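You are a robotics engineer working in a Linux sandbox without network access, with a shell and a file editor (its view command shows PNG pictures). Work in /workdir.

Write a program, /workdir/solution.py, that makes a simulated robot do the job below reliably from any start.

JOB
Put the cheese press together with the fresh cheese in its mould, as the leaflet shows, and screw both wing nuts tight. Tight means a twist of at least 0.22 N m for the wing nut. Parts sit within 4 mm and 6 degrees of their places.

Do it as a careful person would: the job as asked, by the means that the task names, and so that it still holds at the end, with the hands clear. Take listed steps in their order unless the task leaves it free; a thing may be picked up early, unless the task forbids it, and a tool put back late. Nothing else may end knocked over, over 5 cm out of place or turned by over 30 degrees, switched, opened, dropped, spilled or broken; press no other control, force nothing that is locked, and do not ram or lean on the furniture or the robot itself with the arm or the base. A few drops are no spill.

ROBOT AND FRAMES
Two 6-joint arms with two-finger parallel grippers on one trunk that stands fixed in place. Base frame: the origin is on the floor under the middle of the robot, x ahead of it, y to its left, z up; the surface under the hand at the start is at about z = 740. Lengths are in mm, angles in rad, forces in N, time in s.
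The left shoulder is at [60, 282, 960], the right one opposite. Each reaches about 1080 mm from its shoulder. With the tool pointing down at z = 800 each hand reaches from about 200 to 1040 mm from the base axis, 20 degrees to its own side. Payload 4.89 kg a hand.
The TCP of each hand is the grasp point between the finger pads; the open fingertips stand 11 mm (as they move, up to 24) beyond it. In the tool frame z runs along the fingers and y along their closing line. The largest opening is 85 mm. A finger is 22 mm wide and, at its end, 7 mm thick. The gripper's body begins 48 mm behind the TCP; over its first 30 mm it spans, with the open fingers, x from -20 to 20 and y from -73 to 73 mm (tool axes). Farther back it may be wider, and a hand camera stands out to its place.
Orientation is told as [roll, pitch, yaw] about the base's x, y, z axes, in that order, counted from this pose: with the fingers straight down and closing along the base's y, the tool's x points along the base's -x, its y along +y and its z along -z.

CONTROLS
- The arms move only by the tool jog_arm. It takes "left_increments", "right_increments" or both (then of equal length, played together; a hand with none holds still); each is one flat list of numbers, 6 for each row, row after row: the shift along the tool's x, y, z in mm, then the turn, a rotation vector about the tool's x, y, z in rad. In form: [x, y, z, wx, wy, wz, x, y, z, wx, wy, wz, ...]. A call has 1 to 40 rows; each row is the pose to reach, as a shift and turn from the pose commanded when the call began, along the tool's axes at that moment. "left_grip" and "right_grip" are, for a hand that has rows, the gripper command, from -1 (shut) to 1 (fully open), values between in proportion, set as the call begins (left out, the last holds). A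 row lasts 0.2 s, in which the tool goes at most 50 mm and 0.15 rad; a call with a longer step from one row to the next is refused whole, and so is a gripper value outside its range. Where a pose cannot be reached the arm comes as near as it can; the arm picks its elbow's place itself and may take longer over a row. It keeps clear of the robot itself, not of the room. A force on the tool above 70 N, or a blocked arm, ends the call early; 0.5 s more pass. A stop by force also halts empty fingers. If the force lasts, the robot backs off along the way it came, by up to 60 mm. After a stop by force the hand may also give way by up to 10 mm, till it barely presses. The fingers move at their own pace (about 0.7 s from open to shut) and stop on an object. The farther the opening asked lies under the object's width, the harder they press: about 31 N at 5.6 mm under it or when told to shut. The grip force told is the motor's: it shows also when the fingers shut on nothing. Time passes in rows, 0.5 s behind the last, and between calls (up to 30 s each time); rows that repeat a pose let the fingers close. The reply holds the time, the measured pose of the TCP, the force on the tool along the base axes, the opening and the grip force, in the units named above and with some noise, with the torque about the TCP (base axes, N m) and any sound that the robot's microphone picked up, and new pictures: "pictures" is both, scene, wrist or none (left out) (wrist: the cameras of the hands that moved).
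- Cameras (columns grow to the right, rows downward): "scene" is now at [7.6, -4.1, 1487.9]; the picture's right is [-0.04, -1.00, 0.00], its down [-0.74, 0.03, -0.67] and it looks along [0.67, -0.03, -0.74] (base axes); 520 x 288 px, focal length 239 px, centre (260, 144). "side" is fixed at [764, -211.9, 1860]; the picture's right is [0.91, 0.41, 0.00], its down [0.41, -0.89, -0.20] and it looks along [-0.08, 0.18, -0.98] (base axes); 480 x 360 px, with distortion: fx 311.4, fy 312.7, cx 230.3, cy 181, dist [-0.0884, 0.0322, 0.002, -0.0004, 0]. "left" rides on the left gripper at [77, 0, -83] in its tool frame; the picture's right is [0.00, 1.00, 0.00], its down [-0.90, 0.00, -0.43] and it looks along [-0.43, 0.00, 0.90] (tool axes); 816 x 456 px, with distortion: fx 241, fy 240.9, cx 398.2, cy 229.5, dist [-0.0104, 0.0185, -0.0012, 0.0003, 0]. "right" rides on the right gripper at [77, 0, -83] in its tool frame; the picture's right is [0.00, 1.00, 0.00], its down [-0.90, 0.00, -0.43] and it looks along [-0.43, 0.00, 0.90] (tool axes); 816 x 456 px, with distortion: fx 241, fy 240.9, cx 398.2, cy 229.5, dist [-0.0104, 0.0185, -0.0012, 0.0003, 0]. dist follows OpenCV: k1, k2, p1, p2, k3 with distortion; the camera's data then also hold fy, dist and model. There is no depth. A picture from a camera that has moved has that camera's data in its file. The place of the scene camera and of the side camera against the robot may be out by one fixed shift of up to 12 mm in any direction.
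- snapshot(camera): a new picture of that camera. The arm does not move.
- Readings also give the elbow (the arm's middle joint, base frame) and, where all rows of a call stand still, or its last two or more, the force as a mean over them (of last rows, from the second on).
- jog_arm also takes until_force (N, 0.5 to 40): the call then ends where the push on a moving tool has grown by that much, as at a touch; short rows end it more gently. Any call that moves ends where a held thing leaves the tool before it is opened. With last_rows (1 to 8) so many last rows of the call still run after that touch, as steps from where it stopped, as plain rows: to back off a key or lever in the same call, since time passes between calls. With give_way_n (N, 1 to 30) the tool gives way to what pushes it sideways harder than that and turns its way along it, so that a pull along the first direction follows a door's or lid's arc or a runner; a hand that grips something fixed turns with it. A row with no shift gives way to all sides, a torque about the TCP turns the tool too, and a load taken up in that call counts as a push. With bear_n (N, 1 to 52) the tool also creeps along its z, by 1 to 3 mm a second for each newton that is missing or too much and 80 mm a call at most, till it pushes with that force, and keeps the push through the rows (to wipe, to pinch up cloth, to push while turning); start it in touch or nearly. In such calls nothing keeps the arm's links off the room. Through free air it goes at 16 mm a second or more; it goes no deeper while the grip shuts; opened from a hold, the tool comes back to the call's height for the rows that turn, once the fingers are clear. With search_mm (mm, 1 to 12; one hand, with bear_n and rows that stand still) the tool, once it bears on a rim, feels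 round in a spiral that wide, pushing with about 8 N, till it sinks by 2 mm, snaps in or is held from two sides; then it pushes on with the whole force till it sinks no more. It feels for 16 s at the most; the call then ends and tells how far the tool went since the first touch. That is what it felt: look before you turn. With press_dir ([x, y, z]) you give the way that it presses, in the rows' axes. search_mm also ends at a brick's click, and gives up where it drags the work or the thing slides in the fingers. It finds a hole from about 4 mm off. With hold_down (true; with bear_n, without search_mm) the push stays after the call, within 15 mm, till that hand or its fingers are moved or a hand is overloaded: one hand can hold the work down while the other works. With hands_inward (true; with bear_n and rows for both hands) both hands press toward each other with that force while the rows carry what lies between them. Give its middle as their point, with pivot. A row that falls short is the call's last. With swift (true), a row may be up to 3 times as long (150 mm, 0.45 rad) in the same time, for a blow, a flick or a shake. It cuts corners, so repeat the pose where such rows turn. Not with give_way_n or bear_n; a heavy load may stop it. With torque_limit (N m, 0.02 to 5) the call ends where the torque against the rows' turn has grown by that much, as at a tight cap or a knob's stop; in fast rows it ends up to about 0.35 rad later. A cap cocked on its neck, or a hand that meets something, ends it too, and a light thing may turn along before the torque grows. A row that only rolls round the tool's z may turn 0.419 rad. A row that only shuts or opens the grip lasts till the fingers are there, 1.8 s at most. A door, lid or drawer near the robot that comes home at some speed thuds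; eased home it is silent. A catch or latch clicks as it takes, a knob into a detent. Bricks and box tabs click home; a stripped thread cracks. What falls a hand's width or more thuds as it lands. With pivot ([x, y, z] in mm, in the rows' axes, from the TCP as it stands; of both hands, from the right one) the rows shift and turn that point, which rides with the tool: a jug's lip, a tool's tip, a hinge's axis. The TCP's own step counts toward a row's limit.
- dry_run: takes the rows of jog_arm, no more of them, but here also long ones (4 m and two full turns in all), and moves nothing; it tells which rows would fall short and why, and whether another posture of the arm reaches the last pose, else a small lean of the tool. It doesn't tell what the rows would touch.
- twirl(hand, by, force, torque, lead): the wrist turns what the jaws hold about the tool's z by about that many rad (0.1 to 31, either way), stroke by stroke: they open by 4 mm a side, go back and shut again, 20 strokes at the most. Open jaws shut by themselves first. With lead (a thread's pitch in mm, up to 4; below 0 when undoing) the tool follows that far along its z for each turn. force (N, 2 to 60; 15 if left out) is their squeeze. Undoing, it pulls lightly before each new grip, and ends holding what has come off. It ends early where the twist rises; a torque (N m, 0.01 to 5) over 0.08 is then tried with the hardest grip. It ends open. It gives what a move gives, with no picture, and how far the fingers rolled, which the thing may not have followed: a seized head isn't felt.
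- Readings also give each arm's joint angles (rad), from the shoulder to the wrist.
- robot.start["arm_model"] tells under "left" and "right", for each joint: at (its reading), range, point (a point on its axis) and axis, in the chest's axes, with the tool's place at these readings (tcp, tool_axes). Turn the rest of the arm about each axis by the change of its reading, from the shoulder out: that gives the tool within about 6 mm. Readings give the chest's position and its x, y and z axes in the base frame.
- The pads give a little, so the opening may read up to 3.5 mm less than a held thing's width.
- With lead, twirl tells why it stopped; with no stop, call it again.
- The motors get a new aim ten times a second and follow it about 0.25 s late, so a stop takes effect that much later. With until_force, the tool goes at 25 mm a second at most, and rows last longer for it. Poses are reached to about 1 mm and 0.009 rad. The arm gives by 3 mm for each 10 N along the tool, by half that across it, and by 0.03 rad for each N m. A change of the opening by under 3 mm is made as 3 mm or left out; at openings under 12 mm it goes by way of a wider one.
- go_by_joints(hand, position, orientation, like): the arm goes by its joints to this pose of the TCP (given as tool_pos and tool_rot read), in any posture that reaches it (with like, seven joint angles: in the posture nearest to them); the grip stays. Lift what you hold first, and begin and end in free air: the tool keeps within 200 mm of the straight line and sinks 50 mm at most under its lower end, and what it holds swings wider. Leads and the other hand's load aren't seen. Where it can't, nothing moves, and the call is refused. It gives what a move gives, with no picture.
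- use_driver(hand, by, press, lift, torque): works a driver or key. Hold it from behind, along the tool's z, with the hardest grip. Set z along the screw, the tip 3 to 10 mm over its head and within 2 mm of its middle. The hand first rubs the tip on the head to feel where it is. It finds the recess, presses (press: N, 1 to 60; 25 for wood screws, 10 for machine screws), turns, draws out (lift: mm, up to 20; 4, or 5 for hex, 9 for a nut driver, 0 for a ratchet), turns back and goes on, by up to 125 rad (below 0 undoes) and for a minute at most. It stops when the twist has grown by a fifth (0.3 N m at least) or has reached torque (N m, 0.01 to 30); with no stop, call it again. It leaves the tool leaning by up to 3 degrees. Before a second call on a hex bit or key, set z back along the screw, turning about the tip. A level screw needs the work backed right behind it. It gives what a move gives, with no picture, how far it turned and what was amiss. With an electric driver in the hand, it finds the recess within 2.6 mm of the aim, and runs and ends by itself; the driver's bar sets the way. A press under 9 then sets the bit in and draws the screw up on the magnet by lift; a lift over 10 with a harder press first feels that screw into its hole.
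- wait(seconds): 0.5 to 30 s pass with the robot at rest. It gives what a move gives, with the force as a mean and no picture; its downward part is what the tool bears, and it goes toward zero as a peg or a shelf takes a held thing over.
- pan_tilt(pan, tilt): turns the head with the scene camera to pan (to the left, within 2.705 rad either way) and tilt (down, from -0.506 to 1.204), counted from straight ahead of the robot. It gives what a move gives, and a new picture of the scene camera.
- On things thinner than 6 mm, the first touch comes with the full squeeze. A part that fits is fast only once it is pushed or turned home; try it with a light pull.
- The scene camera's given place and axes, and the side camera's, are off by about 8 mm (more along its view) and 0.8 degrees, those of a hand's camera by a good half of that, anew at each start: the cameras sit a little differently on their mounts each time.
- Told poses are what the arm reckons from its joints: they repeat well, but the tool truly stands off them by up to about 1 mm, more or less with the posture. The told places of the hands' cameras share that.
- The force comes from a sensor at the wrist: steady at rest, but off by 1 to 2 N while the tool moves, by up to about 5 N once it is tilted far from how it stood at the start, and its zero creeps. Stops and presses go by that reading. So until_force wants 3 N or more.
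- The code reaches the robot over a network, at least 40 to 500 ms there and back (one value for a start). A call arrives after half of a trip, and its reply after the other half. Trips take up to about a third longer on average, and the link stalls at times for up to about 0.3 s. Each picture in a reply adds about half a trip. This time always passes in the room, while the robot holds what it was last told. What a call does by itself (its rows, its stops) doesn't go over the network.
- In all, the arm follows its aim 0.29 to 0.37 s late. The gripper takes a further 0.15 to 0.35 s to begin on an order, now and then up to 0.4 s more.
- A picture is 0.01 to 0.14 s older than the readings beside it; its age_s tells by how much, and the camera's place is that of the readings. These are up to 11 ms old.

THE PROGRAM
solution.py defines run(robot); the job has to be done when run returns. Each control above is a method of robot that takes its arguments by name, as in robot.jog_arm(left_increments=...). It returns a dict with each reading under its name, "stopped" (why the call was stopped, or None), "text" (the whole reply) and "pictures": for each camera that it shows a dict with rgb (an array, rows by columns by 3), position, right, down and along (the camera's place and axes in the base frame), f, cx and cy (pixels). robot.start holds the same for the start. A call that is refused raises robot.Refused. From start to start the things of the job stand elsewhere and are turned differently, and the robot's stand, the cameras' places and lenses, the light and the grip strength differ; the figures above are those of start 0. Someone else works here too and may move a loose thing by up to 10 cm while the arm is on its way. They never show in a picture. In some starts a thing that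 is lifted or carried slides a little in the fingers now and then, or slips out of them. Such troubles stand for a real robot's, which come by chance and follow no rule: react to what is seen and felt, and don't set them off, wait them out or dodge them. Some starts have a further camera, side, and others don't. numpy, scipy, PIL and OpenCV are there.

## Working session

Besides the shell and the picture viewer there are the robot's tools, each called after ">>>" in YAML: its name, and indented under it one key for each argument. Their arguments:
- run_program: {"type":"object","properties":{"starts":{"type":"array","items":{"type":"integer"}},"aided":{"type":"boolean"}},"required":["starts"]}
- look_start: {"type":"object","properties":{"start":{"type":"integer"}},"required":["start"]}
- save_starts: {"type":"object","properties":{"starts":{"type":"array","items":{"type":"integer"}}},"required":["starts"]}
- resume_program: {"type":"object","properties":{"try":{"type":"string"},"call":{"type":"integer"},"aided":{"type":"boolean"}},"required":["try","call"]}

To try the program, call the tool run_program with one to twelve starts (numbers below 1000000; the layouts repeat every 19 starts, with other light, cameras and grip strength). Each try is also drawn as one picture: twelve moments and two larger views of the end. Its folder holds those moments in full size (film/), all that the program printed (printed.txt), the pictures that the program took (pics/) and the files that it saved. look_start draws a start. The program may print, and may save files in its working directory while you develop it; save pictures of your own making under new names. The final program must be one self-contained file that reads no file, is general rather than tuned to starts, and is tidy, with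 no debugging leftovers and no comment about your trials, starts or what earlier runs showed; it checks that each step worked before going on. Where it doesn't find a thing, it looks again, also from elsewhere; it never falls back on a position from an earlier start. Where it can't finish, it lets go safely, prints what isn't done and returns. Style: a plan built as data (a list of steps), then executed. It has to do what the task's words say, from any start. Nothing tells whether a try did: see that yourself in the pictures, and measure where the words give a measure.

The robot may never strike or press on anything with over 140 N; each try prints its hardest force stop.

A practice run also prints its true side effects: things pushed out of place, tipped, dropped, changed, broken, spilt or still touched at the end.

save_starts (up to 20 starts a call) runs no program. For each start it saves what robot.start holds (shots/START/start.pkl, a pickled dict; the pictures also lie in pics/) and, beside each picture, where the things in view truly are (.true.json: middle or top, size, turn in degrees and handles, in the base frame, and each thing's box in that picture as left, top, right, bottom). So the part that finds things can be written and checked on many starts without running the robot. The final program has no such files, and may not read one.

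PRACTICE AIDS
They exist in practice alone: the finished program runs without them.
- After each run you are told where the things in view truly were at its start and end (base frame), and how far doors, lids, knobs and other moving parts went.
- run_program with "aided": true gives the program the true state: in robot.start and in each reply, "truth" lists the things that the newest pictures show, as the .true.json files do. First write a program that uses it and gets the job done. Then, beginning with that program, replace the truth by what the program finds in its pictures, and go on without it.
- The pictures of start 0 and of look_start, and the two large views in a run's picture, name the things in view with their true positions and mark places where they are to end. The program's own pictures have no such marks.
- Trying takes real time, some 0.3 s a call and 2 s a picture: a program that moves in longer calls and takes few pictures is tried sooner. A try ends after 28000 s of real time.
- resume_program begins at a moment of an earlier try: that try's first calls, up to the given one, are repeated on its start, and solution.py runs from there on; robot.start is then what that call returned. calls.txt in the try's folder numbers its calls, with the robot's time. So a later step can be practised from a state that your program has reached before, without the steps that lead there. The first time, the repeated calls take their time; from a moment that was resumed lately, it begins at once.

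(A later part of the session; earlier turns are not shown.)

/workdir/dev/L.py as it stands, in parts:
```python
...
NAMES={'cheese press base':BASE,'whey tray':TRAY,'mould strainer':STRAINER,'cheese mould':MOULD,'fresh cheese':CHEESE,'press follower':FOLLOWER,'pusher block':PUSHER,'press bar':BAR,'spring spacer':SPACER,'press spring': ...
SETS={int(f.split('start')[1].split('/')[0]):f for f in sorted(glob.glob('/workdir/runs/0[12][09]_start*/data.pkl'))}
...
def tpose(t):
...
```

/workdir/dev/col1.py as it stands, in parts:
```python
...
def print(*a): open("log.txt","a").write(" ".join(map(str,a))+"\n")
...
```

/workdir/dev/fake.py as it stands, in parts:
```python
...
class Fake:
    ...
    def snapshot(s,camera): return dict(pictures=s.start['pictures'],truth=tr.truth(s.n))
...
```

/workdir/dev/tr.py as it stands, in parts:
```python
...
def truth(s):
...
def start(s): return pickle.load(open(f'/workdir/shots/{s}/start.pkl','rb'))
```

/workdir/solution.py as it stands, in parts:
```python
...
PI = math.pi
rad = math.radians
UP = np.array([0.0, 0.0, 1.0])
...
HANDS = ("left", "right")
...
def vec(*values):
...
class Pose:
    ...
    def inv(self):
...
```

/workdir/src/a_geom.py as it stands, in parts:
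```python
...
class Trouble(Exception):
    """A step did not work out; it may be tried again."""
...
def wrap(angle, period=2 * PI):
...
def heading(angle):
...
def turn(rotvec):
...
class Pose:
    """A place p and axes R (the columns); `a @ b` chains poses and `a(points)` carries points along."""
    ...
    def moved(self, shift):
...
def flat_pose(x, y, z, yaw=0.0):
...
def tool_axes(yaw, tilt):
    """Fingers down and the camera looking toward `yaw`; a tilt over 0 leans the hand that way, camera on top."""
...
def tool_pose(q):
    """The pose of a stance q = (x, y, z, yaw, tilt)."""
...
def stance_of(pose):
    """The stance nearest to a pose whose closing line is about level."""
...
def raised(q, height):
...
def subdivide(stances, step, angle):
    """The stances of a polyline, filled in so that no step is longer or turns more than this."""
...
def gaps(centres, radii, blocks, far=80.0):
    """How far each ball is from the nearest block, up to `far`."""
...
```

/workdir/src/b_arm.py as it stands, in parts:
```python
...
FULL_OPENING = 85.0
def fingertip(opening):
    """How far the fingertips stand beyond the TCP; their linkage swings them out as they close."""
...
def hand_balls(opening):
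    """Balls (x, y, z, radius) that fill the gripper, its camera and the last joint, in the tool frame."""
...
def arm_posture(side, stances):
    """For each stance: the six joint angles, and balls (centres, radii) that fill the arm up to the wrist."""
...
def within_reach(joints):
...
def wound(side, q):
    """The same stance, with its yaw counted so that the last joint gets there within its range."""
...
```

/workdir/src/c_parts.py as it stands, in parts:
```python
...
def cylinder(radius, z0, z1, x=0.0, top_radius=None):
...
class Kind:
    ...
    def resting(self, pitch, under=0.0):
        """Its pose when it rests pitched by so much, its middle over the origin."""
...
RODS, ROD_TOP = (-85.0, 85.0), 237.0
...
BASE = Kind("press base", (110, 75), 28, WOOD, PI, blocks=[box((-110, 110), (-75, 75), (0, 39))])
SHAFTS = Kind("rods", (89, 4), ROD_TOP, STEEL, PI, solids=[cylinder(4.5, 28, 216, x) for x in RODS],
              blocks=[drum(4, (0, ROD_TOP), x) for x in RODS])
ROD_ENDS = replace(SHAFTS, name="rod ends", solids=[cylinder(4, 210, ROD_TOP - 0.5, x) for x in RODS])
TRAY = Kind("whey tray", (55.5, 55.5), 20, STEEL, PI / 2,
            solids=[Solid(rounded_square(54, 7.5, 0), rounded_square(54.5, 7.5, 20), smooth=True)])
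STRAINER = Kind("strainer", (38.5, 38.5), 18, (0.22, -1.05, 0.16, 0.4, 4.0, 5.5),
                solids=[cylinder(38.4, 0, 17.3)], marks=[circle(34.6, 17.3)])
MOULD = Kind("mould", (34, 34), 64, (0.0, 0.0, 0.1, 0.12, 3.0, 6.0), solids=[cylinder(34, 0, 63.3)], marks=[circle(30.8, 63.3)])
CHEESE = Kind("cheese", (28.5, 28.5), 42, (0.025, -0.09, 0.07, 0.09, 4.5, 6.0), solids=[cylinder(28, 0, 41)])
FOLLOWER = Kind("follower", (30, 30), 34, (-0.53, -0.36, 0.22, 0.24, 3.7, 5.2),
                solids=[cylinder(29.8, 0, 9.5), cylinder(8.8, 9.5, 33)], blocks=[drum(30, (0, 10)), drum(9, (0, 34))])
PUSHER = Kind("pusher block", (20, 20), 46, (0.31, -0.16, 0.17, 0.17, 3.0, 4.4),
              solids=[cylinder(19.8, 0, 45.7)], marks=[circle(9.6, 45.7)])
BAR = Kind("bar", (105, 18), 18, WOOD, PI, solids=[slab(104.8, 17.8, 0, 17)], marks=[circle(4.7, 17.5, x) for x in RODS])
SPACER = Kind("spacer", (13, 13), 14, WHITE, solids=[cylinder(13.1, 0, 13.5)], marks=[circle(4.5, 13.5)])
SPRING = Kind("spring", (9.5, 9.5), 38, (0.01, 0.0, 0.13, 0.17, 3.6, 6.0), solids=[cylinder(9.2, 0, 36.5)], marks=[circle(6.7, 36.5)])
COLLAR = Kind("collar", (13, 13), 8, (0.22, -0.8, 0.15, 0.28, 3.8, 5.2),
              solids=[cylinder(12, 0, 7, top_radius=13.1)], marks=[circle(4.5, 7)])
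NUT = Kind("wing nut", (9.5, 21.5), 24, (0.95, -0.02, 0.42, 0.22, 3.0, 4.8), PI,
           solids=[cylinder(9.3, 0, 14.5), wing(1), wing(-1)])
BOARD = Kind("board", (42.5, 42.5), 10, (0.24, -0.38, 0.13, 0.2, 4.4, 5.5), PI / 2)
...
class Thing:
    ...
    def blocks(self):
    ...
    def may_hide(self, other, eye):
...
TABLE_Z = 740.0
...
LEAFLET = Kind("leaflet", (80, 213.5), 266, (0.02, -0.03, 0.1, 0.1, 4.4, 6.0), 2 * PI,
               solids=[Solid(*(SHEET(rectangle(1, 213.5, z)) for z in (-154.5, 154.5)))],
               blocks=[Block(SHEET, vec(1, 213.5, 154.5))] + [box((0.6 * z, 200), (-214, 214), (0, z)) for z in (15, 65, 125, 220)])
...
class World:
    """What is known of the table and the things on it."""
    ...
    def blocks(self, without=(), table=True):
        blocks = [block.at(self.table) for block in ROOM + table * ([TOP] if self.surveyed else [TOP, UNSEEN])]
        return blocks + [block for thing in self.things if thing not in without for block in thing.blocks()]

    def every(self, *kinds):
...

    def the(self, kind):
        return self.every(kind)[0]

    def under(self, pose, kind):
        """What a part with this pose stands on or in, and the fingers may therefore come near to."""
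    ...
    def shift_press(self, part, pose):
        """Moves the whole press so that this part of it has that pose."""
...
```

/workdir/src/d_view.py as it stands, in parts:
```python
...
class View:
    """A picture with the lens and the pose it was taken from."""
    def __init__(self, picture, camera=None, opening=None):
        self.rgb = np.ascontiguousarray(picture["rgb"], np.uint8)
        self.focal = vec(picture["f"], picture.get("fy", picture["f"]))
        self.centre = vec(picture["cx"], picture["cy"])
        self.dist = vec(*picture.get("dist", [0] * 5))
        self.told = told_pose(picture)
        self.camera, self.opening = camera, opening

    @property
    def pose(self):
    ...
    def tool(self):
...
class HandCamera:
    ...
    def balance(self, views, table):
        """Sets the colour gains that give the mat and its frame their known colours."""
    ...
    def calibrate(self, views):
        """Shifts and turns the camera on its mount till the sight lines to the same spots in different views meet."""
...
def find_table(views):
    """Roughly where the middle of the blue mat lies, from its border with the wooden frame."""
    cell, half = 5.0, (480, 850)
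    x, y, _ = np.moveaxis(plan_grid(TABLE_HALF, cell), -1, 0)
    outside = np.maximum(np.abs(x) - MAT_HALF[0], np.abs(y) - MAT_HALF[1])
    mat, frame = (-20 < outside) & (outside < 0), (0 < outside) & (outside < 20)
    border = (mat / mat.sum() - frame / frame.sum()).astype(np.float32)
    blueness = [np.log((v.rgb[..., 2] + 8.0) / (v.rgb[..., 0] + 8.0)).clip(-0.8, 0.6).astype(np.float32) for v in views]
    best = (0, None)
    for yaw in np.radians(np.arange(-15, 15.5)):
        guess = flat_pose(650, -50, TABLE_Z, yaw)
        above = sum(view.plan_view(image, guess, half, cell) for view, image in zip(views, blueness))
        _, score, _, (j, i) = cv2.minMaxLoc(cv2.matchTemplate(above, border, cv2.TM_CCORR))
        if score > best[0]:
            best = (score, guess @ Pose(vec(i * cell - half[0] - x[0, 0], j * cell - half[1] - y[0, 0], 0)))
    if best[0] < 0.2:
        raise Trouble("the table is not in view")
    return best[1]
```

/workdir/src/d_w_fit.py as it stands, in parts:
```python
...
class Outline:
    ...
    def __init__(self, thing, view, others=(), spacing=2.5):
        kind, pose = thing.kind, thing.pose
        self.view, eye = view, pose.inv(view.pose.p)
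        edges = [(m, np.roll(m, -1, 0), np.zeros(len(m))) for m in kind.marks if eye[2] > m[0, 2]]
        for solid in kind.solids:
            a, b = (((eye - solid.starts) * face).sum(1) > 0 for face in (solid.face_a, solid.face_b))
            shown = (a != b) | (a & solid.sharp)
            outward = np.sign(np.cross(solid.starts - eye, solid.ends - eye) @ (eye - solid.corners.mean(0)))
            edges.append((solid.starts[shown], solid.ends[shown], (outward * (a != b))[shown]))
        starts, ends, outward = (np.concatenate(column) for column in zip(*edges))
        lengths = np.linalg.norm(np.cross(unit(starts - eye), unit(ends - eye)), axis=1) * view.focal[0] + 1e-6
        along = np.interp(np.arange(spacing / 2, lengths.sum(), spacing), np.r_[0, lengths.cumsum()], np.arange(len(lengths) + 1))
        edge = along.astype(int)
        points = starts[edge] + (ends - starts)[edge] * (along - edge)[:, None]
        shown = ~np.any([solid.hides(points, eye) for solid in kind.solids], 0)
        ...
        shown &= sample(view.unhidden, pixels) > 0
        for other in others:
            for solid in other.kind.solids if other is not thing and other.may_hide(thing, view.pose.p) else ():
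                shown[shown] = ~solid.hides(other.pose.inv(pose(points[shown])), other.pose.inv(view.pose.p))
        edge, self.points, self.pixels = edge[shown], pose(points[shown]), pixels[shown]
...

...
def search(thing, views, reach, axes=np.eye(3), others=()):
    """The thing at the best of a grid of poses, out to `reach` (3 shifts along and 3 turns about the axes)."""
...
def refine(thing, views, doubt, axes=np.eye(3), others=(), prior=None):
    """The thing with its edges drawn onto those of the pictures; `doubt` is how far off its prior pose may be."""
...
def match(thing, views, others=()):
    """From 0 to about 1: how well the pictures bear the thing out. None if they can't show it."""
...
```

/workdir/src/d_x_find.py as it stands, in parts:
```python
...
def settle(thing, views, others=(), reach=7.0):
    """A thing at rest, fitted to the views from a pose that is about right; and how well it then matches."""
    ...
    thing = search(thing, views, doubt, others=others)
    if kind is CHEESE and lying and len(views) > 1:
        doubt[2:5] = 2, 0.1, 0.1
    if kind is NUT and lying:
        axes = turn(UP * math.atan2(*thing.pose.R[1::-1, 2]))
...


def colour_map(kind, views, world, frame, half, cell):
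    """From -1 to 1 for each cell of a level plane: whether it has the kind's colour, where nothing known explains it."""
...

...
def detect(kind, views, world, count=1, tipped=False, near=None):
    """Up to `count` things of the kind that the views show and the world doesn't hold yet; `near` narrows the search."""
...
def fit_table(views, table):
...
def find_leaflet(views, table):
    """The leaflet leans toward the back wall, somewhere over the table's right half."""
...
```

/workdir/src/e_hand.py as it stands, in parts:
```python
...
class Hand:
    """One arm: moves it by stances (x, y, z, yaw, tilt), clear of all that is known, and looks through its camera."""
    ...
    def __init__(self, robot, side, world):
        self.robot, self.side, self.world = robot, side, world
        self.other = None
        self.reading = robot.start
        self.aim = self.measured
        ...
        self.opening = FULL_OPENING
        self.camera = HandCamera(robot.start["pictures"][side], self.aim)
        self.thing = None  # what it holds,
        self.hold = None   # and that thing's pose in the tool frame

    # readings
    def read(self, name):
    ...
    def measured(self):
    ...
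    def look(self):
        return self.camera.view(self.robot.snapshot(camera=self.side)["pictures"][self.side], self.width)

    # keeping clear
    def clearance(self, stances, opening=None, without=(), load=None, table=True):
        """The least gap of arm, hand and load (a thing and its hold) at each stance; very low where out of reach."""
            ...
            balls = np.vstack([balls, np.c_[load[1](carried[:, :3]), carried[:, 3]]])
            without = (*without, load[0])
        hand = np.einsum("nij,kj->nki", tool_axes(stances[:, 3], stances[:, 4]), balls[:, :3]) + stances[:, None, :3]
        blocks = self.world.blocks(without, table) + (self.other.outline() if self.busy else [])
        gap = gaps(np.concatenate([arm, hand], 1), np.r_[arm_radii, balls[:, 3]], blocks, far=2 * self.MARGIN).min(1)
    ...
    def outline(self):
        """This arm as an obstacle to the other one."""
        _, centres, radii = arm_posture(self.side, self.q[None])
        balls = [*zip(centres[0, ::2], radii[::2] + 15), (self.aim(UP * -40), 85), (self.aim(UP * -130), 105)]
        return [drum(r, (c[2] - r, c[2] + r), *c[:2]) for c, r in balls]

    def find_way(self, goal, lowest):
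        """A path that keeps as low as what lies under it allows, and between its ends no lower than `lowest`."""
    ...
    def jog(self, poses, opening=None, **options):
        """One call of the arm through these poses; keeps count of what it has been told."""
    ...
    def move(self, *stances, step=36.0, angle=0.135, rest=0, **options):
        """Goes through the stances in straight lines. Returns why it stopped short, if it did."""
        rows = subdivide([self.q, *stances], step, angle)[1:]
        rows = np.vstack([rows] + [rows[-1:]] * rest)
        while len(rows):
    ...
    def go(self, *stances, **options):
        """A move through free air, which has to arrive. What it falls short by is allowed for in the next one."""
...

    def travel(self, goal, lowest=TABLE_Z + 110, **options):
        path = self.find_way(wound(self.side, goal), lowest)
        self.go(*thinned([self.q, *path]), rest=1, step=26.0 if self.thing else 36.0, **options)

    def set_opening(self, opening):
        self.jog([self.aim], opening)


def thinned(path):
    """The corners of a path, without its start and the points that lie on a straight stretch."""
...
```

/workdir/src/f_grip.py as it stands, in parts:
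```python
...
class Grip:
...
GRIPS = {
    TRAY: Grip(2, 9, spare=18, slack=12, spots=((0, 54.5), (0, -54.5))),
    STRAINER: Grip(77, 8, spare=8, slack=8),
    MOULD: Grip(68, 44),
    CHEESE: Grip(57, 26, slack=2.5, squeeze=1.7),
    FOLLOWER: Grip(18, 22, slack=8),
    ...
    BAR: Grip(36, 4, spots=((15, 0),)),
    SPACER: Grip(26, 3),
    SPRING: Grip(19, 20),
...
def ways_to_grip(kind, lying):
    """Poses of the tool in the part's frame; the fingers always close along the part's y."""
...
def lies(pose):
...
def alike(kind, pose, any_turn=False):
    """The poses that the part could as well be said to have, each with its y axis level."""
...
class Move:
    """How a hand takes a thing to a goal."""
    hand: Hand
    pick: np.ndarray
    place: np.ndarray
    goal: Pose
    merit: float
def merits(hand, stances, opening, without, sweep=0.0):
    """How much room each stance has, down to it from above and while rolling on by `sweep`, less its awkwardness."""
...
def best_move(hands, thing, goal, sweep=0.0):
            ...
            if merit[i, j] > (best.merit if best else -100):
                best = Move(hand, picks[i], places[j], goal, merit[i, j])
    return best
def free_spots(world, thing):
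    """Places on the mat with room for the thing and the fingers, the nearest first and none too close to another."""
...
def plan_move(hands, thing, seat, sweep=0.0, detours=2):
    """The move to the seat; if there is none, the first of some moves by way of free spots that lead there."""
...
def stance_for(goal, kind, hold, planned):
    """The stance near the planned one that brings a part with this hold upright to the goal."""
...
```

```bash
cd /workdir; python - <<'E'
p='/workdir/src/e_hand.py'; s=open(p).read()
s=s.replace("(self.other.outline() if self.busy else [])","self.other.outline()")
s=s.replace("""            without = (*without, load[0])
""","")
s=s.replace('''        self.thing = None  # what it holds,
        self.hold = None   # and that thing's pose in the tool frame
''','''        self.home = None     # where it waits while the other hand works
        self.thing = None    # what it holds,
        self.gripped = None  # that thing's pose in the tool frame as it was taken,
        self.hold = None     # and as it was last seen
''')
s=s.replace('''        return self.camera.view(self.robot.snapshot(camera=self.side)["pictures"][self.side], self.width)
''','''        """A new view; it also tells how the held thing now sits in the fingers."""
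        view = self.camera.view(self.robot.snapshot(camera=self.side)["pictures"][self.side], self.width)
        if self.thing:
            view.load = fit_held(Thing(self.thing.kind, view.tool @ self.gripped), view)
            self.hold = view.tool.inv @ view.load.pose
        return view
''')
s=s.replace('''        """This arm as an obstacle to the other one."""
        _, centres, radii = arm_posture(self.side, self.q[None])
        balls = [*zip(centres[0, ::2], radii[::2] + 15), (self.aim(UP * -40), 85), (self.aim(UP * -130), 105)]
''','''        """This arm at rest, as an obstacle to the other one."""
        q = self.q if self.home is None else self.home
        _, centres, radii = arm_posture(self.side, q[None])
        balls = [*zip(centres[0, ::2], radii[::2] + 15), (tool_pose(q)(UP * -40), 85), (tool_pose(q)(UP * -130), 105)]
''')
s=s.replace('''    def travel(self, goal, lowest=TABLE_Z + 110, **options):
        path = self.find_way(wound(self.side, goal), lowest)
        self.go(*thinned([self.q, *path]), rest=1, step=26.0 if self.thing else 36.0, **options)

    def set_opening(self, opening):
        self.jog([self.aim], opening)
''','''    def travel(self, goal, lowest=TABLE_Z + 90):
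        path = self.find_way(wound(self.side, goal), lowest)
        self.go(*thinned([self.q, *path]), rest=1, step=26.0 if self.thing else 36.0)

    def park(self):
        if self.home is None:
            places = np.array([(x, y * self.outward, 1130, 0, 0) for x in (360, 420) for y in range(430, 229, -50)], float)
            self.home = places[self.clearance(places, FULL_OPENING).clip(max=30).argmax()]
        if np.abs((self.q - self.home) * (1, 1, 1, 50, 50)).max() > 4:
            self.travel(self.home)

    def set_opening(self, opening):
        self.jog([self.aim], opening)

    def near(self, q):
        """The stance with its yaw counted from the present one."""
        return vec(*q[:3], self.q[3] + wrap(q[3] - self.q[3]), q[4])
''')
s=s.replace('''        self.other = None
''','''        self.outward = 1 if side == "left" else -1
        self.other = None
''')
s=s.replace('''        rows = subdivide([self.q, *stances], step, angle)[1:]
''','''        rows = subdivide([self.q, *stances], step, angle)[1:]
''')
open(p,'w').write(s)

p='/workdir/src/d_view.py'; s=open(p).read()
s=s.replace("""        self.camera, self.opening = camera, opening
""","""        self.camera, self.opening = camera, opening
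        self.load = None  # the thing in the fingers
""")
s=s.replace('''    if best[0] < 0.2:
        raise Trouble("the table is not in view")
    return best[1]
''','''    return best[1]
''').replace("    best = (0, None)\n","    best = (0.2, None)\n").replace('from its border with the wooden frame."""','from its border with the wooden frame; None if not in view."""')
open(p,'w').write(s)

p='/workdir/src/d_w_fit.py'; s=open(p).read()
s=s.replace("""        for other in others:
            for solid in other.kind.solids if other is not thing and other.may_hide(thing, view.pose.p) else ():
""","""        for other in (*others, view.load):
            for solid in other.kind.solids if other and other.may_hide(thing, view.pose.p) else ():
""")
open(p,'w').write(s)

p='/workdir/src/c_parts.py'; s=open(p).read()
s=s.replace("cylinder(4.5, 28, 216, x)","cylinder(5.5, 28, 214, x)").replace("cylinder(4, 210, ROD_TOP - 0.5, x)","cylinder(4, 208, ROD_TOP - 0.5, x)")
s=s.replace('''    def the(self, kind):''','''    def besides(self, *things):
        return [thing for thing in self.things if thing not in things]

    def the(self, kind):''')
s=s.replace("return blocks + [block for thing in self.things if thing not in without for block in thing.blocks()]","return blocks + [block for thing in self.besides(*without) for block in thing.blocks()]")
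open(p,'w').write(s)

p='/workdir/src/d_x_find.py'; s=open(p).read()
s=s.replace('''    if kind is CHEESE and lying and len(views) > 1:
        doubt[2:5] = 2, 0.1, 0.1
''','''    if len(views) > 1:
        doubt[2:5] = (2, 0.1, 0.1) if kind is CHEESE else (1, 0, 0)
''')
s=s.replace('''def colour_map(''','''def fit_held(thing, view):
    """A thing in the fingers, fitted to the view from the pose in which it was taken; it may have slid since."""
    axes = turn(UP * stance_of(view.tool)[3])
    spin = 0.02 if thing.kind.symmetry else 0
    steady = refine(thing, [view], vec(1.5, 0.8, 0.6, 0.02, 0.03, spin), axes)
    slid = search(thing, [view], vec(6, 0, 8, 0, 0.25, 0), axes)
    slid = refine(slid, [view], vec(3, 0.8, 5, 0.02, 0.15, spin), axes, prior=thing.pose)
    return slid if (match(slid, [view]) or 0) > 1.15 * (match(steady, [view]) or 0) + 0.03 else steady


def colour_map(''')
open(p,'w').write(s)
E
cat > src/g_bench.py <<'E'


# ---------------------------------------------------------------- looking round and handling parts

INVENTORY = ((BASE, 1), (TRAY, 1), (MOULD, 1), (CHEESE, 1), (BAR, 1), (BOARD, 1), (STRAINER, 1), (FOLLOWER, 1),
             (PUSHER, 1), (NUT, 2), (SPACER, 2), (SPRING, 2), (COLLAR, 2))
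SURVEY = ((20, 370, 1060, 0, 0.2), (-40, 230, 1060, 90, 0), (-40, 230, 1060, 0, 0), (-40, 230, 1060, -90, 0),
          (-40, 230, 1060, -160, 0), (-60, 200, 1100, -30, 0.45), (60, 20, 1060, 0, 0.2))  # of the left hand, on the table
STILL_THERE = 0.3  # the least match that confirms a thing where it is expected


class Bench:
    """Both hands, and what they know of the table."""

    def __init__(self, robot):
        self.robot, self.world = robot, World()
        self.hands = left, right = [Hand(robot, side, self.world) for side in HANDS]
        left.other, right.other = right, left
        self.lost = []  # kinds that have to be found again, each with where it was last

    # looking

    def survey(self):
        """Looks the table over with both hands' cameras and finds all that is on it."""
        world = self.world
        world.table = self.sight_table()
        for hand in self.hands:
            hand.go(vec(*hand.q[:2], max(hand.q[2], 1060), *hand.q[3:]))
        views = []
        for hand in self.hands:
            hand.other.park()
            own = []
            for x, y, z, yaw, tilt in SURVEY:
                places = [world.table((x - pull / 2, (y + pull * np.sign(235 - y)) * hand.outward, 0)) for pull in (0, 40, 80, 120)]
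                stances = np.array([(*place[:2], z, rad(yaw) * hand.outward, tilt) for place in places])
                for q in stances[hand.clearance(stances) > 12][:1]:
                    hand.travel(q)
                    own.append(hand.look())
            hand.camera.balance(own, world.table)
            hand.camera.calibrate(own)
            views += own
        world.table = fit_table(views, world.table)
        world.things.append(find_leaflet(views, world.table)[0])
        for kind, count in INVENTORY:
            found = detect(kind, views, world, count)
            if kind is BASE:
                found = found or [self.hunt(BASE, world.table.p)]
                found = [Thing(part, found[0].pose, fitted=True) for part in (BASE, SHAFTS, ROD_ENDS)]
                world.surveyed = True
            world.things += found
            self.lost += [(kind, world.table.p, False)] * (count - len(found)) * (kind is not BOARD)

    def sight_table(self):
        views = [View(picture) for picture in self.robot.start["pictures"].values()]
        for pan in (0.0, 0.5, -0.5, 0.0):
            table = find_table(views)
            if table:
                return table
            views.append(View(self.robot.pan_tilt(pan=pan, tilt=0.8)["pictures"]["scene"]))
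        raise Trouble("the table is not in view")

    def look_round(self, point, count=3):
        """Views of a spot on the table from several sides, by the hand that gets there best."""
        stances = np.array([(*(point + heading(yaw) * ahead)[:2], TABLE_Z + height, yaw, 0) for yaw in np.arange(12) * PI / 6
                            for ahead in (-10, -100) for height in (170, 240, 320)])
        clear = [hand.clearance(stances, FULL_OPENING) > 12 for hand in self.hands]
        hand, usable = max(zip(self.hands, clear), key=lambda pair: pair[1].sum() + 8 * (pair[0].q[2] < 1120))
        hand.other.park()
        eyes = stances[:, :3] + tool_axes(*stances[:, 3:].T) @ hand.camera.mount.p
        views = []
        while len(views) < count and usable.any():
            apart = np.min([np.linalg.norm(eyes - view.pose.p, axis=1) for view in views] + [np.full(len(eyes), 130.0)], 0)
            merit = apart - 0.5 * np.linalg.norm(eyes - point, axis=1) - 4 * np.abs(wrap(stances[:, 3] - hand.q[3]))
            best = np.where(usable, merit, -np.inf).argmax()
            usable[best] = False
            hand.travel(stances[best], TABLE_Z + 150)
            if hand.opening < FULL_OPENING:
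                hand.set_opening(FULL_OPENING)
            views.append(hand.look())
        return views

    def hunt(self, kind, near, tipped=False):
        """Looks for a thing round where it was last, and from there on over the whole table."""
        spots = [self.world.table((x, y, 0)) for x, y in ((-120, -400), (-120, -200), (-110, 0), (-110, 200), (-110, 400),
                                                          (110, 20), (110, 210), (110, 400))]
        for spot in [vec(*near[:2], TABLE_Z), *sorted(spots, key=lambda spot: np.linalg.norm(spot - near))]:
            views = self.look_round(spot)
            for thing in detect(kind, views, self.world, tipped=tipped, near=spot) if views else ():
                return thing
        raise Trouble(f"the {kind.name} is nowhere to be seen")

    def find_lost(self):
        while self.lost:
            self.world.things.append(self.hunt(*self.lost[0]))
            del self.lost[0]

    def lose(self, thing, why, tipped=False):
        self.world.things = self.world.besides(thing)
        self.lost.append((thing.kind, thing.centre, tipped))
        raise Trouble(f"the {thing.kind.name} {why}")

    def beside(self, hand, hover, bearings, count):
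        """Up to `count` stances to look from, a little over and to the side of `hover`, with a clear way to it."""
        load = hand.thing and (hand.thing, hand.hold)
        needed = min(8, hand.clearance(hover, load=load)[0] - 1)
        places = [hover + vec(*heading(hover[3] + rad(bearing))[:2] * 65, 22, 0, 0) for bearing in bearings]
        places = [q for q in places if hand.clearance(np.linspace(q, hover, 8), load=load).min() > needed]
        return places[:count] or [raised(hover, 45)]

    def approach(self, hand, hover, bearings=(0, 60, -60, 100, -100, 180), count=1):
        """Brings the hand to `hover`; returns views from beside it and from there."""
        first, *more = self.beside(hand, hover, bearings, count)
        hand.travel(first)
        views = [hand.look()]
        for q in (*more, hover):
            hand.go(hand.near(q), rest=1, step=20)
            views.append(hand.look())
        return views

    def refit(self, thing, views, reach=5.0):
        """Fits a known thing to new views. Returns it as seen, and its match in each view that can show it."""
        others = self.world.besides(thing, *self.world.every(ROD_ENDS))
        seen, _ = settle(thing, views, others, reach)
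        return seen, [quality for quality in (match(seen, [view], others) for view in views) if quality is not None]

    def locate_press(self, views):
        base = self.world.the(BASE)
        seen, qualities = self.refit(base, views)
        if max(qualities, default=0) > STILL_THERE:
            self.world.shift_press(base, seen.pose)

    # handling

    def take(self, thing, move):
        """Looks at the thing closely, grips it and lifts it."""
        hand, kind, grip = move.hand, thing.kind, GRIPS[thing.kind]
        hand.other.park()
        top = max(thing.pose(solid.corners)[:, 2].max() for solid in kind.solids)
        rise = top + 30 - tool_pose(move.pick)(UP * fingertip(grip.width))[2]
        hand.set_opening(grip.width + grip.spare)
        seen, qualities = self.refit(thing, self.approach(hand, raised(move.pick, rise)))
        if min(qualities, default=0) < STILL_THERE:
            self.lose(thing, "is no longer where it was seen", lies(thing.pose))
        thing.pose = seen.pose
        picks = [hand.near(stance_of(pose @ move.tool)) for pose in alike(kind, thing.pose)]
        pick = min(picks, key=lambda q: abs(q[3] - hand.q[3]))
        if np.abs((pick - hand.near(move.pick)) * (1, 1, 1, 40, 40)).max() > 12:
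            raise Trouble(f"the {kind.name} lies otherwise than it seemed")
        hand.go(raised(pick, rise - 12), rest=1)
        if hand.move(pick, step=5, rest=1, until_force=6):
            self.lose(thing, "is not free to be gripped", lies(thing.pose))
        hand.set_opening(max(0, grip.width - grip.squeeze))
        if not grip.width - 3.5 < hand.width < grip.width + 3 or kind is TRAY and hand.width < 1:
            self.lose(thing, f"was not between the fingers ({hand.width:.0f} mm)", True)
        hold = hand.measured.inv @ thing.pose
        hand.gripped = hand.hold = hold.moved(vec(0, move.tool.inv(kind.middle)[1] - hold(kind.middle)[1], 0))
        hand.thing, self.world.things = thing, self.world.besides(thing)
        hand.go(raised(pick, 8), raised(pick, kind.height + 15 if thing.fitted else 30), step=8)
        thing.fitted = False

    def lower(self, hand, q, entry, touch=True):
        """Feels the held part down to the stance q; it may meet a rim `entry` mm higher. Returns how far it fell short."""
        heights = np.r_[np.arange(entry + 3, entry - 4, -1.2), np.arange(entry - 4, 4, -4.0), np.arange(4, -4, -1.2)]
        heights = np.unique(np.r_[heights, 0])[::-1]
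        heights = heights[(heights < hand.q[2] - q[2]) & ((heights >= 0) | touch)]
        if len(heights):
            hand.move(*(raised(q, height) for height in heights), until_force=4)
        return hand.measured.p[2] - q[2]

    def let_go(self, hand, rise):
        thing = hand.thing
        thing.pose = hand.measured @ hand.hold
        hand.thing = None
        self.world.things.append(thing)
        hand.set_opening(GRIPS[thing.kind].width + GRIPS[thing.kind].slack)
        hand.go(raised(hand.q, 10), raised(hand.q, rise), step=15, rest=1)

    def set_down(self, hand, goal, planned):
        """Puts the held part on a free spot of the table."""
        thing = hand.thing
        hand.travel(raised(planned, 30))
        hand.look()
        q = hand.near(stance_for(goal, thing.kind, hand.hold, planned))
        hand.go(raised(q, 10), rest=1, step=10)
        self.lower(hand, q, 7)
        self.let_go(hand, thing.kind.height + 25)
        if not lies(goal):
            thing.pose = flat_pose(*thing.pose.p[:2], goal.p[2], thing.pose.yaw)

    def put_aside(self, hand):
        """Finds a free spot for whatever the hand holds, as it holds it."""
        thing, grip = hand.thing, GRIPS[hand.thing.kind]
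        thing.pose = hand.measured @ hand.hold
        for spot in free_spots(self.world, thing):
            goals = [flat_pose(*spot, yaw) @ thing.kind.resting(pitch) for pitch in (0, PI / 2, -PI / 2) for yaw in np.arange(12) * PI / 6]
            tools = [goal @ hand.hold.inv for goal in goals]
            stances = np.array([stance_of(tool) for tool in tools])
            merit = merits(hand, stances, grip.width + grip.slack, ()) - 100 * np.abs([tool.R[2, 1] for tool in tools])
            merit[:12] += 20
            if merit.max() > -40:
                return self.set_down(hand, goals[merit.argmax()], stances[merit.argmax()])
        raise Trouble(f"no room to put the {thing.kind.name} down")

    def back_off(self, dropped):
        """Brings the hands, empty, into free air after a step went wrong."""
        for hand in self.hands:
            if hand.thing and dropped:
                self.lost.append((hand.thing.kind, (hand.measured @ hand.hold).p, True))
                hand.thing = None
            if not hand.thing and hand.opening < hand.width - 0.5:
                hand.set_opening(hand.width + 12)
            if hand.q[2] < TABLE_Z + 310:
                load = hand.thing and (hand.thing, hand.hold)
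                ups = np.array([raised(hand.q, rise) for rise in range(30, 200, 15)])
                hand.go(ups[(hand.clearance(ups, load=load) > 15).argmax()], step=12)
            if hand.thing:
                self.put_aside(hand)
E
python - <<'E'
p='/workdir/src/f_grip.py'; s=open(p).read()
s=s.replace('''    hand: Hand
    pick: np.ndarray
''','''    hand: Hand
    tool: Pose  # in the thing's frame
    pick: np.ndarray
''').replace("Move(hand, picks[i]","Move(hand, tool, picks[i]").replace("SPACER: Grip(26, 3)","SPACER: Grip(26, 5)")
open(p,'w').write(s)
E
cat > src/h_job.py <<'E'


# ---------------------------------------------------------------- the steps of the job

@dataclass(frozen=True)
class Step:
    text: str
    action: callable
    kind: Kind = None    # the part,
    guide: Kind = None   # what it is lined up with,
    height: float = 0.0  # and how far over that one's underside its seat is
    entry: float = 0.0   # how far over its seat the part may first touch something
    rod: float = 0.0     # how far along the base the seat is
    fall: float = 0.0    # how far over its seat the fingers have to let it go

    def seat(self, world):
        guide = world.the(self.guide).pose
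        return flat_pose(*guide((self.rod, 0, self.height)), guide.yaw)

    def goal(self, world):
        return self.seat(world).moved(UP * self.fall)


def fetch(bench, step, sweep=0.0):
    """Gets a part into a hand that can bring it to its seat, by way of free spots where that is needed."""
    world = bench.world
    for _ in range(4):
        goal = step.goal(world)
        loose = [thing for thing in world.every(step.kind) if not thing.fitted]
        thing = min(loose, key=lambda thing: np.linalg.norm(thing.centre - goal.p) - 1000 * (not lies(thing.pose)))
        move = plan_move(bench.hands, thing, goal, sweep)
        if not move:
            raise Trouble(f"neither hand can bring the {step.kind.name} to its place")
        bench.take(thing, move)
        if move.goal is goal:
            return move
        bench.set_down(move.hand, move.goal, move.place)
    raise Trouble(f"the {step.kind.name} won't stand where it can be taken")


def line_up(bench, step, move):
    """Looks at the seat and at the held part, and brings the part just over where it enters. Returns the stance to reach."""
    hand, world = move.hand, bench.world
    views = bench.approach(hand, raised(move.place, step.entry - step.fall + 24), (80, -80, 40, -40, 0, 130, -130), 2)
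    bench.locate_press(views)
    guide = world.the(step.guide)
    seen, qualities = bench.refit(guide, views, 3.0)
    if max(qualities, default=0) < STILL_THERE / 2:
        raise Trouble(f"can't make out the {guide.kind.name}")
    guide.pose = seen.pose
    q = hand.near(stance_for(step.goal(world), step.kind, hand.hold, move.place))
    for height in (8, 4):
        hand.go(raised(q, step.entry - step.fall + height), rest=2, step=10)
    return q


def insert(bench, step, move):
    """Lowers the held part into its seat, feeling round for the way in if it meets a rim."""
    hand, entry = move.hand, step.entry - step.fall
    for _ in range(3):
        q = line_up(bench, step, move)
        short = bench.lower(hand, q, entry, touch=not step.fall)
        if short > 3 and step.kind is not CHEESE:
            hand.jog([hand.aim] * 2, bear_n=5, search_mm=3.5, press_dir=[float(v) for v in -hand.aim.R[2]])
            short = bench.lower(hand, vec(*hand.q[:2], *q[2:]), entry, touch=not step.fall)
        if short < 3:
            return
        hand.go(raised(hand.q, entry - short + 20), step=8)
    raise Trouble(f"the {step.kind.name} won't go into its seat")


def confirm(bench, step, hand, thing):
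    """Sees to it that the part is in its seat."""
    world = bench.world
    hand.set_opening(FULL_OPENING)
    views = [hand.look()]
    hand.go(*bench.beside(hand, hand.q, (0, 50, -50, 100, -100, 180), 1), rest=1)
    views.append(hand.look())
    bench.locate_press(views)
    thing.pose = flat_pose(*thing.pose.p[:2], step.seat(world).p[2], thing.pose.yaw)
    seen, qualities = bench.refit(thing, views, 4.0)
    if max(qualities, default=0) < STILL_THERE / 2:
        bench.lose(thing, "is not to be seen in its seat", True)
    thing.pose, thing.fitted = seen.pose, True


def fit_part(bench, step):
    move = fetch(bench, step)
    hand, thing = move.hand, move.hand.thing
    insert(bench, step, move)
    inside = step.entry - step.fall - GRIPS[step.kind].level
    bench.let_go(hand, max(inside, step.kind.height - GRIPS[step.kind].level) + 35)
    confirm(bench, step, hand, thing)


def start_nut(bench, step):
    raise Trouble("not written")


def tighten(bench, step):
    raise Trouble("not written")


PLAN = [
    Step("set the whey tray between the pins of the base", fit_part, TRAY, BASE, 31, 10),
    Step("set the strainer into the tray", fit_part, STRAINER, TRAY, 4, 16),
    Step("stand the mould in the strainer", fit_part, MOULD, STRAINER, 5, 13),
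    Step("put the cheese into the mould", fit_part, CHEESE, MOULD, 0, 64, fall=40),
    Step("lay the follower on the cheese", fit_part, FOLLOWER, MOULD, 42, 22),
    Step("set the pusher block over the follower's knob", fit_part, PUSHER, FOLLOWER, 10, 24),
    Step("slide the bar down both rods", fit_part, BAR, ROD_ENDS, 138, 99),
    *(Step("slide a spacer onto a rod", fit_part, SPACER, ROD_ENDS, 156, 81, rod, fall=18) for rod in RODS),
    *(Step("slide a spring onto a rod", fit_part, SPRING, ROD_ENDS, 170, 67, rod) for rod in RODS),
    *(Step("slide a collar onto a rod", fit_part, COLLAR, ROD_ENDS, 208, 29, rod) for rod in RODS),
    *(Step("screw a wing nut down a rod", start_nut, NUT, ROD_ENDS, ROD_TOP - 1, 1, rod) for rod in RODS),
    Step("tighten both wing nuts", tighten),
]


def carry_out(bench, step, tries=6):
    """Does a step, and tries again after what went wrong has been put right. Returns whether it is done."""
    trouble = None
    for attempt in range(tries + 1):
        try:
            if trouble:
                bench.back_off(isinstance(trouble, Dropped))
            if attempt < tries:
                bench.find_lost()
                step.action(bench, step)
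                return True
        except (Trouble, bench.robot.Refused) as new:
            print(f"  trouble: {new}")
            trouble = new
    return False


def run(robot):
    bench = Bench(robot)
    bench.survey()
    for number, step in enumerate(PLAN):
        print(f"{number + 1}. {step.text}")
        if not carry_out(bench, step):
            print("Not done: " + "; ".join(left.text for left in PLAN[number:]) + ".")
            break
    else:
        print("The press is put together and both wing nuts are tight.")
    for hand in sorted(bench.hands, key=lambda hand: hand.q[2]):
        hand.park()
E
cat > dev/p1.py <<'E'
"""offline: can every step be planned in every layout?"""
from L import *
import tr
T=pickle.load(open('/workdir/dev/tables.pkl','rb'))
class R: pass
for n in map(int,sys.argv[1:]):
    r=R(); r.start=tr.start(n); b=Bench(r); W=b.world; W.table=find_table([View(p) for p in r.start['pictures'].values()]); W.surveyed=True
    th=[]
    for t in tr.truth(n):
        if t['name'] in NAMES: th.append(Thing(*tpose(t)))
    if n in SETS or n+19 in SETS:
        w=pickle.load(open(f'world{n if n in SETS else n+19}.pkl','rb')); lp=Pose(w[0],w[1]).inv@Pose(*w[2][0][1:]); 
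    else: lp=flat_pose(15,-295,0)
    W.things=[Thing(LEAFLET,W.table@lp)]+th; base=W.the(BASE); base.fitted=True; W.things+=[Thing(k,base.pose,True) for k in(SHAFTS,ROD_ENDS)]
    for h in b.hands:
        places = np.array([(x, y * h.outward, 1130, 0, 0) for x in (360, 420) for y in range(430, 229, -50)], float); h.home=places[h.clearance(places).clip(max=30).argmax()]
    line=f'{n} base {base.pose.p[:2]} {len(th)}|'; t0=time.time()
    for s in PLAN[:-1]:
        line+=' '+s.kind.name[:3]
        for _ in range(4):
            goal=s.goal(W); loose=[t for t in W.every(s.kind) if not t.fitted]
            if not loose: line+='?'; W.things.append(Thing(s.kind,s.seat(W),True)); break
            t=min(loose,key=lambda thing: np.linalg.norm(thing.centre - goal.p) - 1000 * (not lies(thing.pose)))
            m=plan_move(b.hands,t,goal,PI if s.kind is NUT else 0)
            if not m: line+=' NONE'; t.pose=s.seat(W); t.fitted=True; break
            line+=f':{m.hand.side[0].upper()}{m.merit:.0f}'+(f'/{m.pick[4]:.1f}' if abs(m.pick[4])>.05 else '')
            if m.goal is goal: t.pose=s.seat(W); t.fitted=True; break
            t.pose=tool_pose(m.place)@m.tool.inv
    print(line,f'{time.time()-t0:.0f}s',flush=True)
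E
cd dev; (OMP_NUM_THREADS=1 python p1.py 0 1 2 3 4 5 6 7 8 9 > /tmp/o1 2>&1 & OMP_NUM_THREADS=1 python p1.py 10 11 12 13 14 15 16 17 18 > /tmp/o2 2>&1; wait; cat /tmp/o1 /tmp/o2)
```

```text
0 base [656.  26.] 16| whe:R52 str:L53 mou:L53 che:L53 fol:L51 pus:R53 bar:L44 spa:R47 spa:R38/0.4 spr:L46 spr:L45 col:R43/0.2 col:R35/0.6 win:L47:R32/-0.7:L49 win:R49:R32/-0.7:R51 11s
1 base [565. -25.] 16| whe:L52 str:L53 mou:L53 che:R53 fol:L53 pus:R53 bar:R44 spa:R47 spa:R47 spr:R40/0.2 spr:R33/0.6 col:R48 col:R48 win:R41:R32/-0.7:R51 win:R32/-0.7:R36/0.6 7s
2 base [739.  -9.] 16| whe:L52 str:L52 mou:L53 che:L53 fol:L47/-0.2 pus:R53 bar:L44 spa:L47 spa:R41/-0.2 spr:L46 spr:R39/0.2 col:R44 col:R42/-0.2 win:R29/-0.7:R51 win NONE 7s
3 base [651.  33.] 16| whe:L52 str:L52 mou:L44/-0.2 che:L42/-0.2 fol:L53 pus:R53 bar:R44 spa:R46 spa:R37/0.4 spr:R38/-0.3 spr:R34/0.6 col:L48 col:R44/0.2 win NONE win:L50:R24/-0.7:R51 10s
4 base [732.  44.] 16| whe:R52 str:L51 mou:L47/-0.2 che:L53 fol:L48/-0.2 pus:L53 bar:L42 spa:R47 spa:L42/-0.2 spr:L46 spr:L41/-0.2 col:L48 col:R43/-0.2 win:R49:R33/-0.7:L50 win NONE 9s
5 base [755. -35.] 16| whe:L52 str:L52 mou:L53 che:L53 fol:L53 pus:R43/-0.3 bar:L44 spa:R47 spa:R42/-0.2 spr:R45 spr:R33/0.6 col:R47 col:R43/0.2 win:R34/-0.7:R51 win:R49:L33/0.9:L45/-0.2 15s
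6 base [700. -15.] 16| whe:L52 str:L53 mou:L44/-0.2 che:L53 fol:L53 pus:R50 bar:R44/0.2:L44 spa:L47 spa:R47 spr:L46 spr:R46 col:L47 col:R48 win:R49:L33/0.9:L50 win NONE 10s
7 base [ 715. -174.] 16| whe:R52 str:R53 mou:R51 che:R51 fol:L46/-0.2 pus:R53 bar:R42 spa:R47 spa:R41/0.2 spr:R46 spr:R34/-0.3 col:R48 col:R46 win:L49:R33/-0.7:R51 win NONE 9s
8 base [738. -36.] 16| whe:L52 str:L53 mou:L52 che:L53 fol:L53 pus:R48/-0.2 bar:R43 spa:R47 spa:R41 spr:R46 spr:R46 col:R48 col:R40/-0.4 win:R34/-0.7:R51 win NONE 8s
9 base [ 762. -109.] 16| whe:L52 str:L51 mou:L47/-0.2 che:R53 fol:L48/-0.2 pus:R52 bar:R44 spa:R42/-0.2 spa:R47 spr:R42/-0.2 spr:R46 col:R44/-0.2 col:R41/0.2 win NONE win:R33/-0.7:R39/0.4 27s
10 base [594. -82.] 16| whe:L52 str:R53 mou:L53 che:L53 fol:L51 pus:L48/-0.2 bar:R43 spa:R47 spa:R47 spr:R46 spr:R46 col:R46 col:R48 win NONE win NONE 8s
11 base [792.  -2.] 16| whe:L52 str:L52 mou:L52 che:L46/-0.2 fol:L52 pus:R52 bar:R33 spa:L47 spa:R42/0.2 spr:L46 spr:R42/0.2 col:L48 col:R44/-0.2 win:R46:L33/0.9:L45/-0.2 win NONE 8s
12 base [761. -50.] 16| whe:L52 str:L50 mou:L52 che:L52 fol:L50 pus:R45/-0.2 bar:R43 spa:R41/-0.2 spa:R47 spr:R41/-0.2 spr:L46 col:R41/-0.3 col:R35/0.6 win NONE win NONE 44s
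13 base [586.  59.] 16| whe:L52 str:L52 mou:L53 che:L53 fol:L53 pus:R53 bar:R44 spa:R47 spa:R40/-0.3 spr:R46 spr:R39/-0.2 col:R48 col:L48 win:R49:R33/0.9:R51 win NONE 8s
14 base [658.  27.] 16| whe:L52 str:L52 mou:L53 che:L49 fol:L53 pus:L53 bar:L44 spa:L34/-0.2 spa:R47 spr:R37/-0.3 spr:R37/-0.3 col:R46 col:R48 win NONE win NONE 8s
15 base [678.  16.] 16| whe:L52 str:L53 mou:L52 che:L53 fol:L53 pus:R53 bar:R43 spa:L47 spa:R44 spr:L46 spr:R46 col:L42 col:R44/0.2 win:R46:R33/-0.7:R46/-0.2 win NONE 10s
16 base [770.   6.] 16| whe:L52 str:L52 mou:L53 che:L53 fol:L53 pus:L53 bar:L44 spa:L47 spa:R47 spr:L43 spr:R36/0.4 col:L43/-0.2 col:R43/0.2 win:R13/-0.7:L51 win:R33/-0.7:R46/0.2 7s
17 base [650.  35.] 16| whe:L52 str:L52 mou:L53 che:L53 fol:L32/-0.3 pus:L52 bar:R44 spa:L41/-0.2 spa:L47 spr:L46 spr:L46 col:R48 col:R39/0.4 win:R-10/0.9:R46/0.2 win:R31/-0.7:R51 7s
18 base [597.  25.] 16| whe:L52 str:L52 mou:L53 che:L52 fol:L48/-0.2 pus:L46/-0.2 bar:R44 spa:L39/-0.3 spa:L35/0.6 spr:R46 spr:L46 col:R48 col:R44 win NONE win NONE 7s
```

```bash
cd /workdir/dev; cat > p2.py <<'E'
exec(open('p1.py').read().split("    line=f'{n} base")[0])
for t in W.every(NUT):
    print(t.centre,t.pose.lean,t.pose.R[:,2])
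    for tool in ways_to_grip(NUT,True):
        picks=np.array([stance_of(p@tool) for p in alike(NUT,t.pose)])
        print(picks[:,3:].round(2).tolist(),[merits(h,picks,56,[t]) for h in b.hands])
for s in PLAN[-3:-1]:
    tool=next(ways_to_grip(NUT,False)); P=np.array([stance_of(p@tool) for p in alike(NUT,s.goal(W),True)])
    for h in b.hands: print(merits(h,P,52,W.under(s.goal(W),NUT),PI).round())
E
python p2.py 10
```

```text
[ 532. -552.  749.] 1.5707963267948963 [-0.72 -0.69  0.  ]
[[-2.37, 0.87], [0.77, -2.27]] [array([-1000., -1000.]), array([-1000., -1000.])]
[[-2.37, 0.7], [0.77, -2.44]] [array([-1000., -1000.]), array([-1000., -1000.])]
[[-2.37, 2.44], [0.77, -0.7]] [array([-1000., -1000.]), array([-1000., -1000.])]
[[-2.37, 3.14], [0.77, 0.0]] [array([-1000., -1000.]), array([-1000., -1000.])]
[[-2.37, 0.0], [0.77, -3.14]] [array([-1000., -1000.]), array([-1000., -1000.])]
[ 613. -580.  749.] 1.5707963267948963 [1.   0.07 0.  ]
[[0.07, 0.87], [-3.07, -2.27]] [array([-1000., -1000.]), array([-1000., -1000.])]
[[0.07, 0.7], [-3.07, -2.44]] [array([-1000., -1000.]), array([-1000., -1000.])]
[[0.07, 2.44], [-3.07, -0.7]] [array([-1000., -1000.]), array([-1000., -1000.])]
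[[0.07, 3.14], [-3.07, -0.0]] [array([-1000., -1000.]), array([-1000., -1000.])]
[[0.07, 0.0], [-3.07, -3.14]] [array([-1000., -1000.]), array([-1000., -1000.])]
[-1000. -1000. -1000. -1000. -1000. -1000. -1000. -1000. -1000. -1000. -1000. -1000. -1000. -1000. -1000. -1000. -1000. -1000. -1000. -1000. -1000. -1000. -1000. -1000.]
[-1000. -1000.    25.    25.    25.    25.    25.    25.    25.    25.    25.    24.    21. -1000. -1000. -1000. -1000. -1000. -1000. -1000. -1000. -1000. -1000. -1000.]
[   25.    25.    25.    25.    25.    25.    25.    25.    23.    20. -1000. -1000. -1000. -1000. -1000. -1000. -1000. -1000. -1000. -1000. -1000. -1000. -1000.    25.]
[-1000. -1000. -1000.    25.    25.    25.    25.    25.    25.    25.    25.    25.    23.    20. -1000. -1000. -1000. -1000. -1000. -1000. -1000. -1000. -1000. -1000.]
```

```bash
cd /workdir/dev; cat > p2.py <<'E'
src=open('p1.py').read().split("    line=f'{n} base")[0]+'''
    for t in W.every(NUT):
        out=[]
        for tau in (90,-90):
            tool=[x for x in ways_to_grip(NUT,True)][3 if tau>0 else 4]
            for p in alike(NUT,t.pose):
                q=stance_of(p@tool)
                if abs(q[4])<.1:
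                    h=b.hands[1]; J,C,r=arm_posture('right',q[None]); B=hand_balls(56); hb=tool_pose(q)(B[:,:3]); bl=W.blocks([t],False)
                    g1=gaps(C[0],r,bl); g2=gaps(hb,B[:,3],bl)
                    out.append(f'reach{int(within_reach(J)[0])} arm {g1.min():.0f}#{g1.argmin()} hand {g2.min():.0f}@{B[g2.argmin()].round()}')
        if plan_move(b.hands,t,PLAN[-2].goal(W),PI) is None: print(n,W.table.inv(t.centre)[:2].round(),round(math.degrees(math.atan2(*t.pose.R[1::-1,2]))),out,'leaf',lp.p[:2].round())
'''
exec(src)
E
(OMP_NUM_THREADS=1 python p2.py 2 3 4 6 7 8 9 > /tmp/o1 2>&1 & OMP_NUM_THREADS=1 python p2.py 10 11 12 13 14 15 18 > /tmp/o2 2>&1; wait; cat /tmp/o1 /tmp/o2)
```

```text
2 [ -19. -394.] 92 ['reach1 arm -28#3 hand 14@[-7. 32. 16.  4.]', 'reach1 arm -28#3 hand 14@[  7. -32.  16.   4.]'] leaf [  28. -288.]
2 [-124. -451.] -131 ['reach1 arm -64#3 hand -1@[  80.    0. -100.   23.]', 'reach1 arm -64#3 hand 23@[ -40.    8. -101.   24.]'] leaf [  28. -288.]
4 [-106. -465.] -96 ['reach1 arm -78#3 hand -35@[  80.    0. -100.   23.]', 'reach1 arm -78#3 hand 3@[ -40.    8. -101.   24.]'] leaf [  25. -309.]
4 [ -39. -244.] -104 ['reach1 arm 80#0 hand 28@[ -7. -32.  16.   4.]', 'reach1 arm 80#0 hand 28@[ 7. 32. 16.  4.]'] leaf [  25. -309.]
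6 [ -76. -424.] -5 ['reach1 arm -46#3 hand 39@[  0.  58. -77.  14.]', 'reach1 arm -46#3 hand 39@[  0. -58. -77.  14.]'] leaf [   6. -317.]
7 [ -32. -421.] 9 ['reach1 arm -6#3 hand 22@[  80.    0. -100.   23.]', 'reach1 arm -6#3 hand 35@[-7. 32. 11.  4.]'] leaf [  29. -301.]
8 [ -38. -450.] -92 ['reach1 arm -53#3 hand -20@[  80.    0. -100.   23.]', 'reach1 arm -53#3 hand 19@[ 7. 32. 16.  4.]'] leaf [  15. -295.]
10 [-137. -425.] -136 ['reach1 arm -45#3 hand 31@[  80.    0. -100.   23.]', 'reach1 arm -45#3 hand 38@[ 6. 33.  5.  5.]'] leaf [  15. -295.]
10 [ -56. -454.] 4 ['reach1 arm -49#3 hand 9@[  0.  58. -77.  14.]', 'reach1 arm -49#3 hand 9@[  0. -58. -77.  14.]'] leaf [  15. -295.]
11 [ -41. -440.] -53 ['reach1 arm -65#3 hand 7@[  80.    0. -100.   23.]', 'reach1 arm -65#3 hand 22@[-7. 32. 16.  4.]'] leaf [  15. -295.]
12 [-226. -359.] 150 ['reach1 arm -9#3 hand 18@[-6. 33.  5.  5.]', 'reach1 arm -9#3 hand 18@[  6. -33.   5.   5.]'] leaf [  15. -295.]
13 [-169. -444.] -29 ['reach0 arm -58#3 hand 25@[  0.  58. -77.  14.]', 'reach1 arm -58#3 hand 25@[  0. -58. -77.  14.]'] leaf [  38. -312.]
14 [-151. -459.] -6 ['reach1 arm -73#3 hand 5@[  0.  58. -77.  14.]', 'reach1 arm -73#3 hand 5@[  0. -58. -77.  14.]'] leaf [  37. -318.]
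14 [ -59. -371.] 175 ['reach1 arm -17#3 hand 23@[ 11. -36. -25.   9.]', 'reach0 arm -17#3 hand 23@[-11.  36. -25.   9.]'] leaf [  37. -318.]
15 [-100. -412.] -86 ['reach1 arm -49#3 hand 18@[  80.    0. -100.   23.]', 'reach1 arm -49#3 hand 57@[ -40.   -8. -101.   24.]'] leaf [  15. -295.]
18 [ -71. -454.] -107 ['reach1 arm -79#3 hand -20@[  80.    0. -100.   23.]', 'reach1 arm -79#3 hand 14@[ -40.    8. -101.   24.]'] leaf [  15. -295.]
18 [-165. -323.] -89 ['reach1 arm -4#3 hand 17@[ -7. -32.  11.   4.]', 'reach1 arm -4#3 hand 17@[ 7. 32. 11.  4.]'] leaf [  15. -295.]
```

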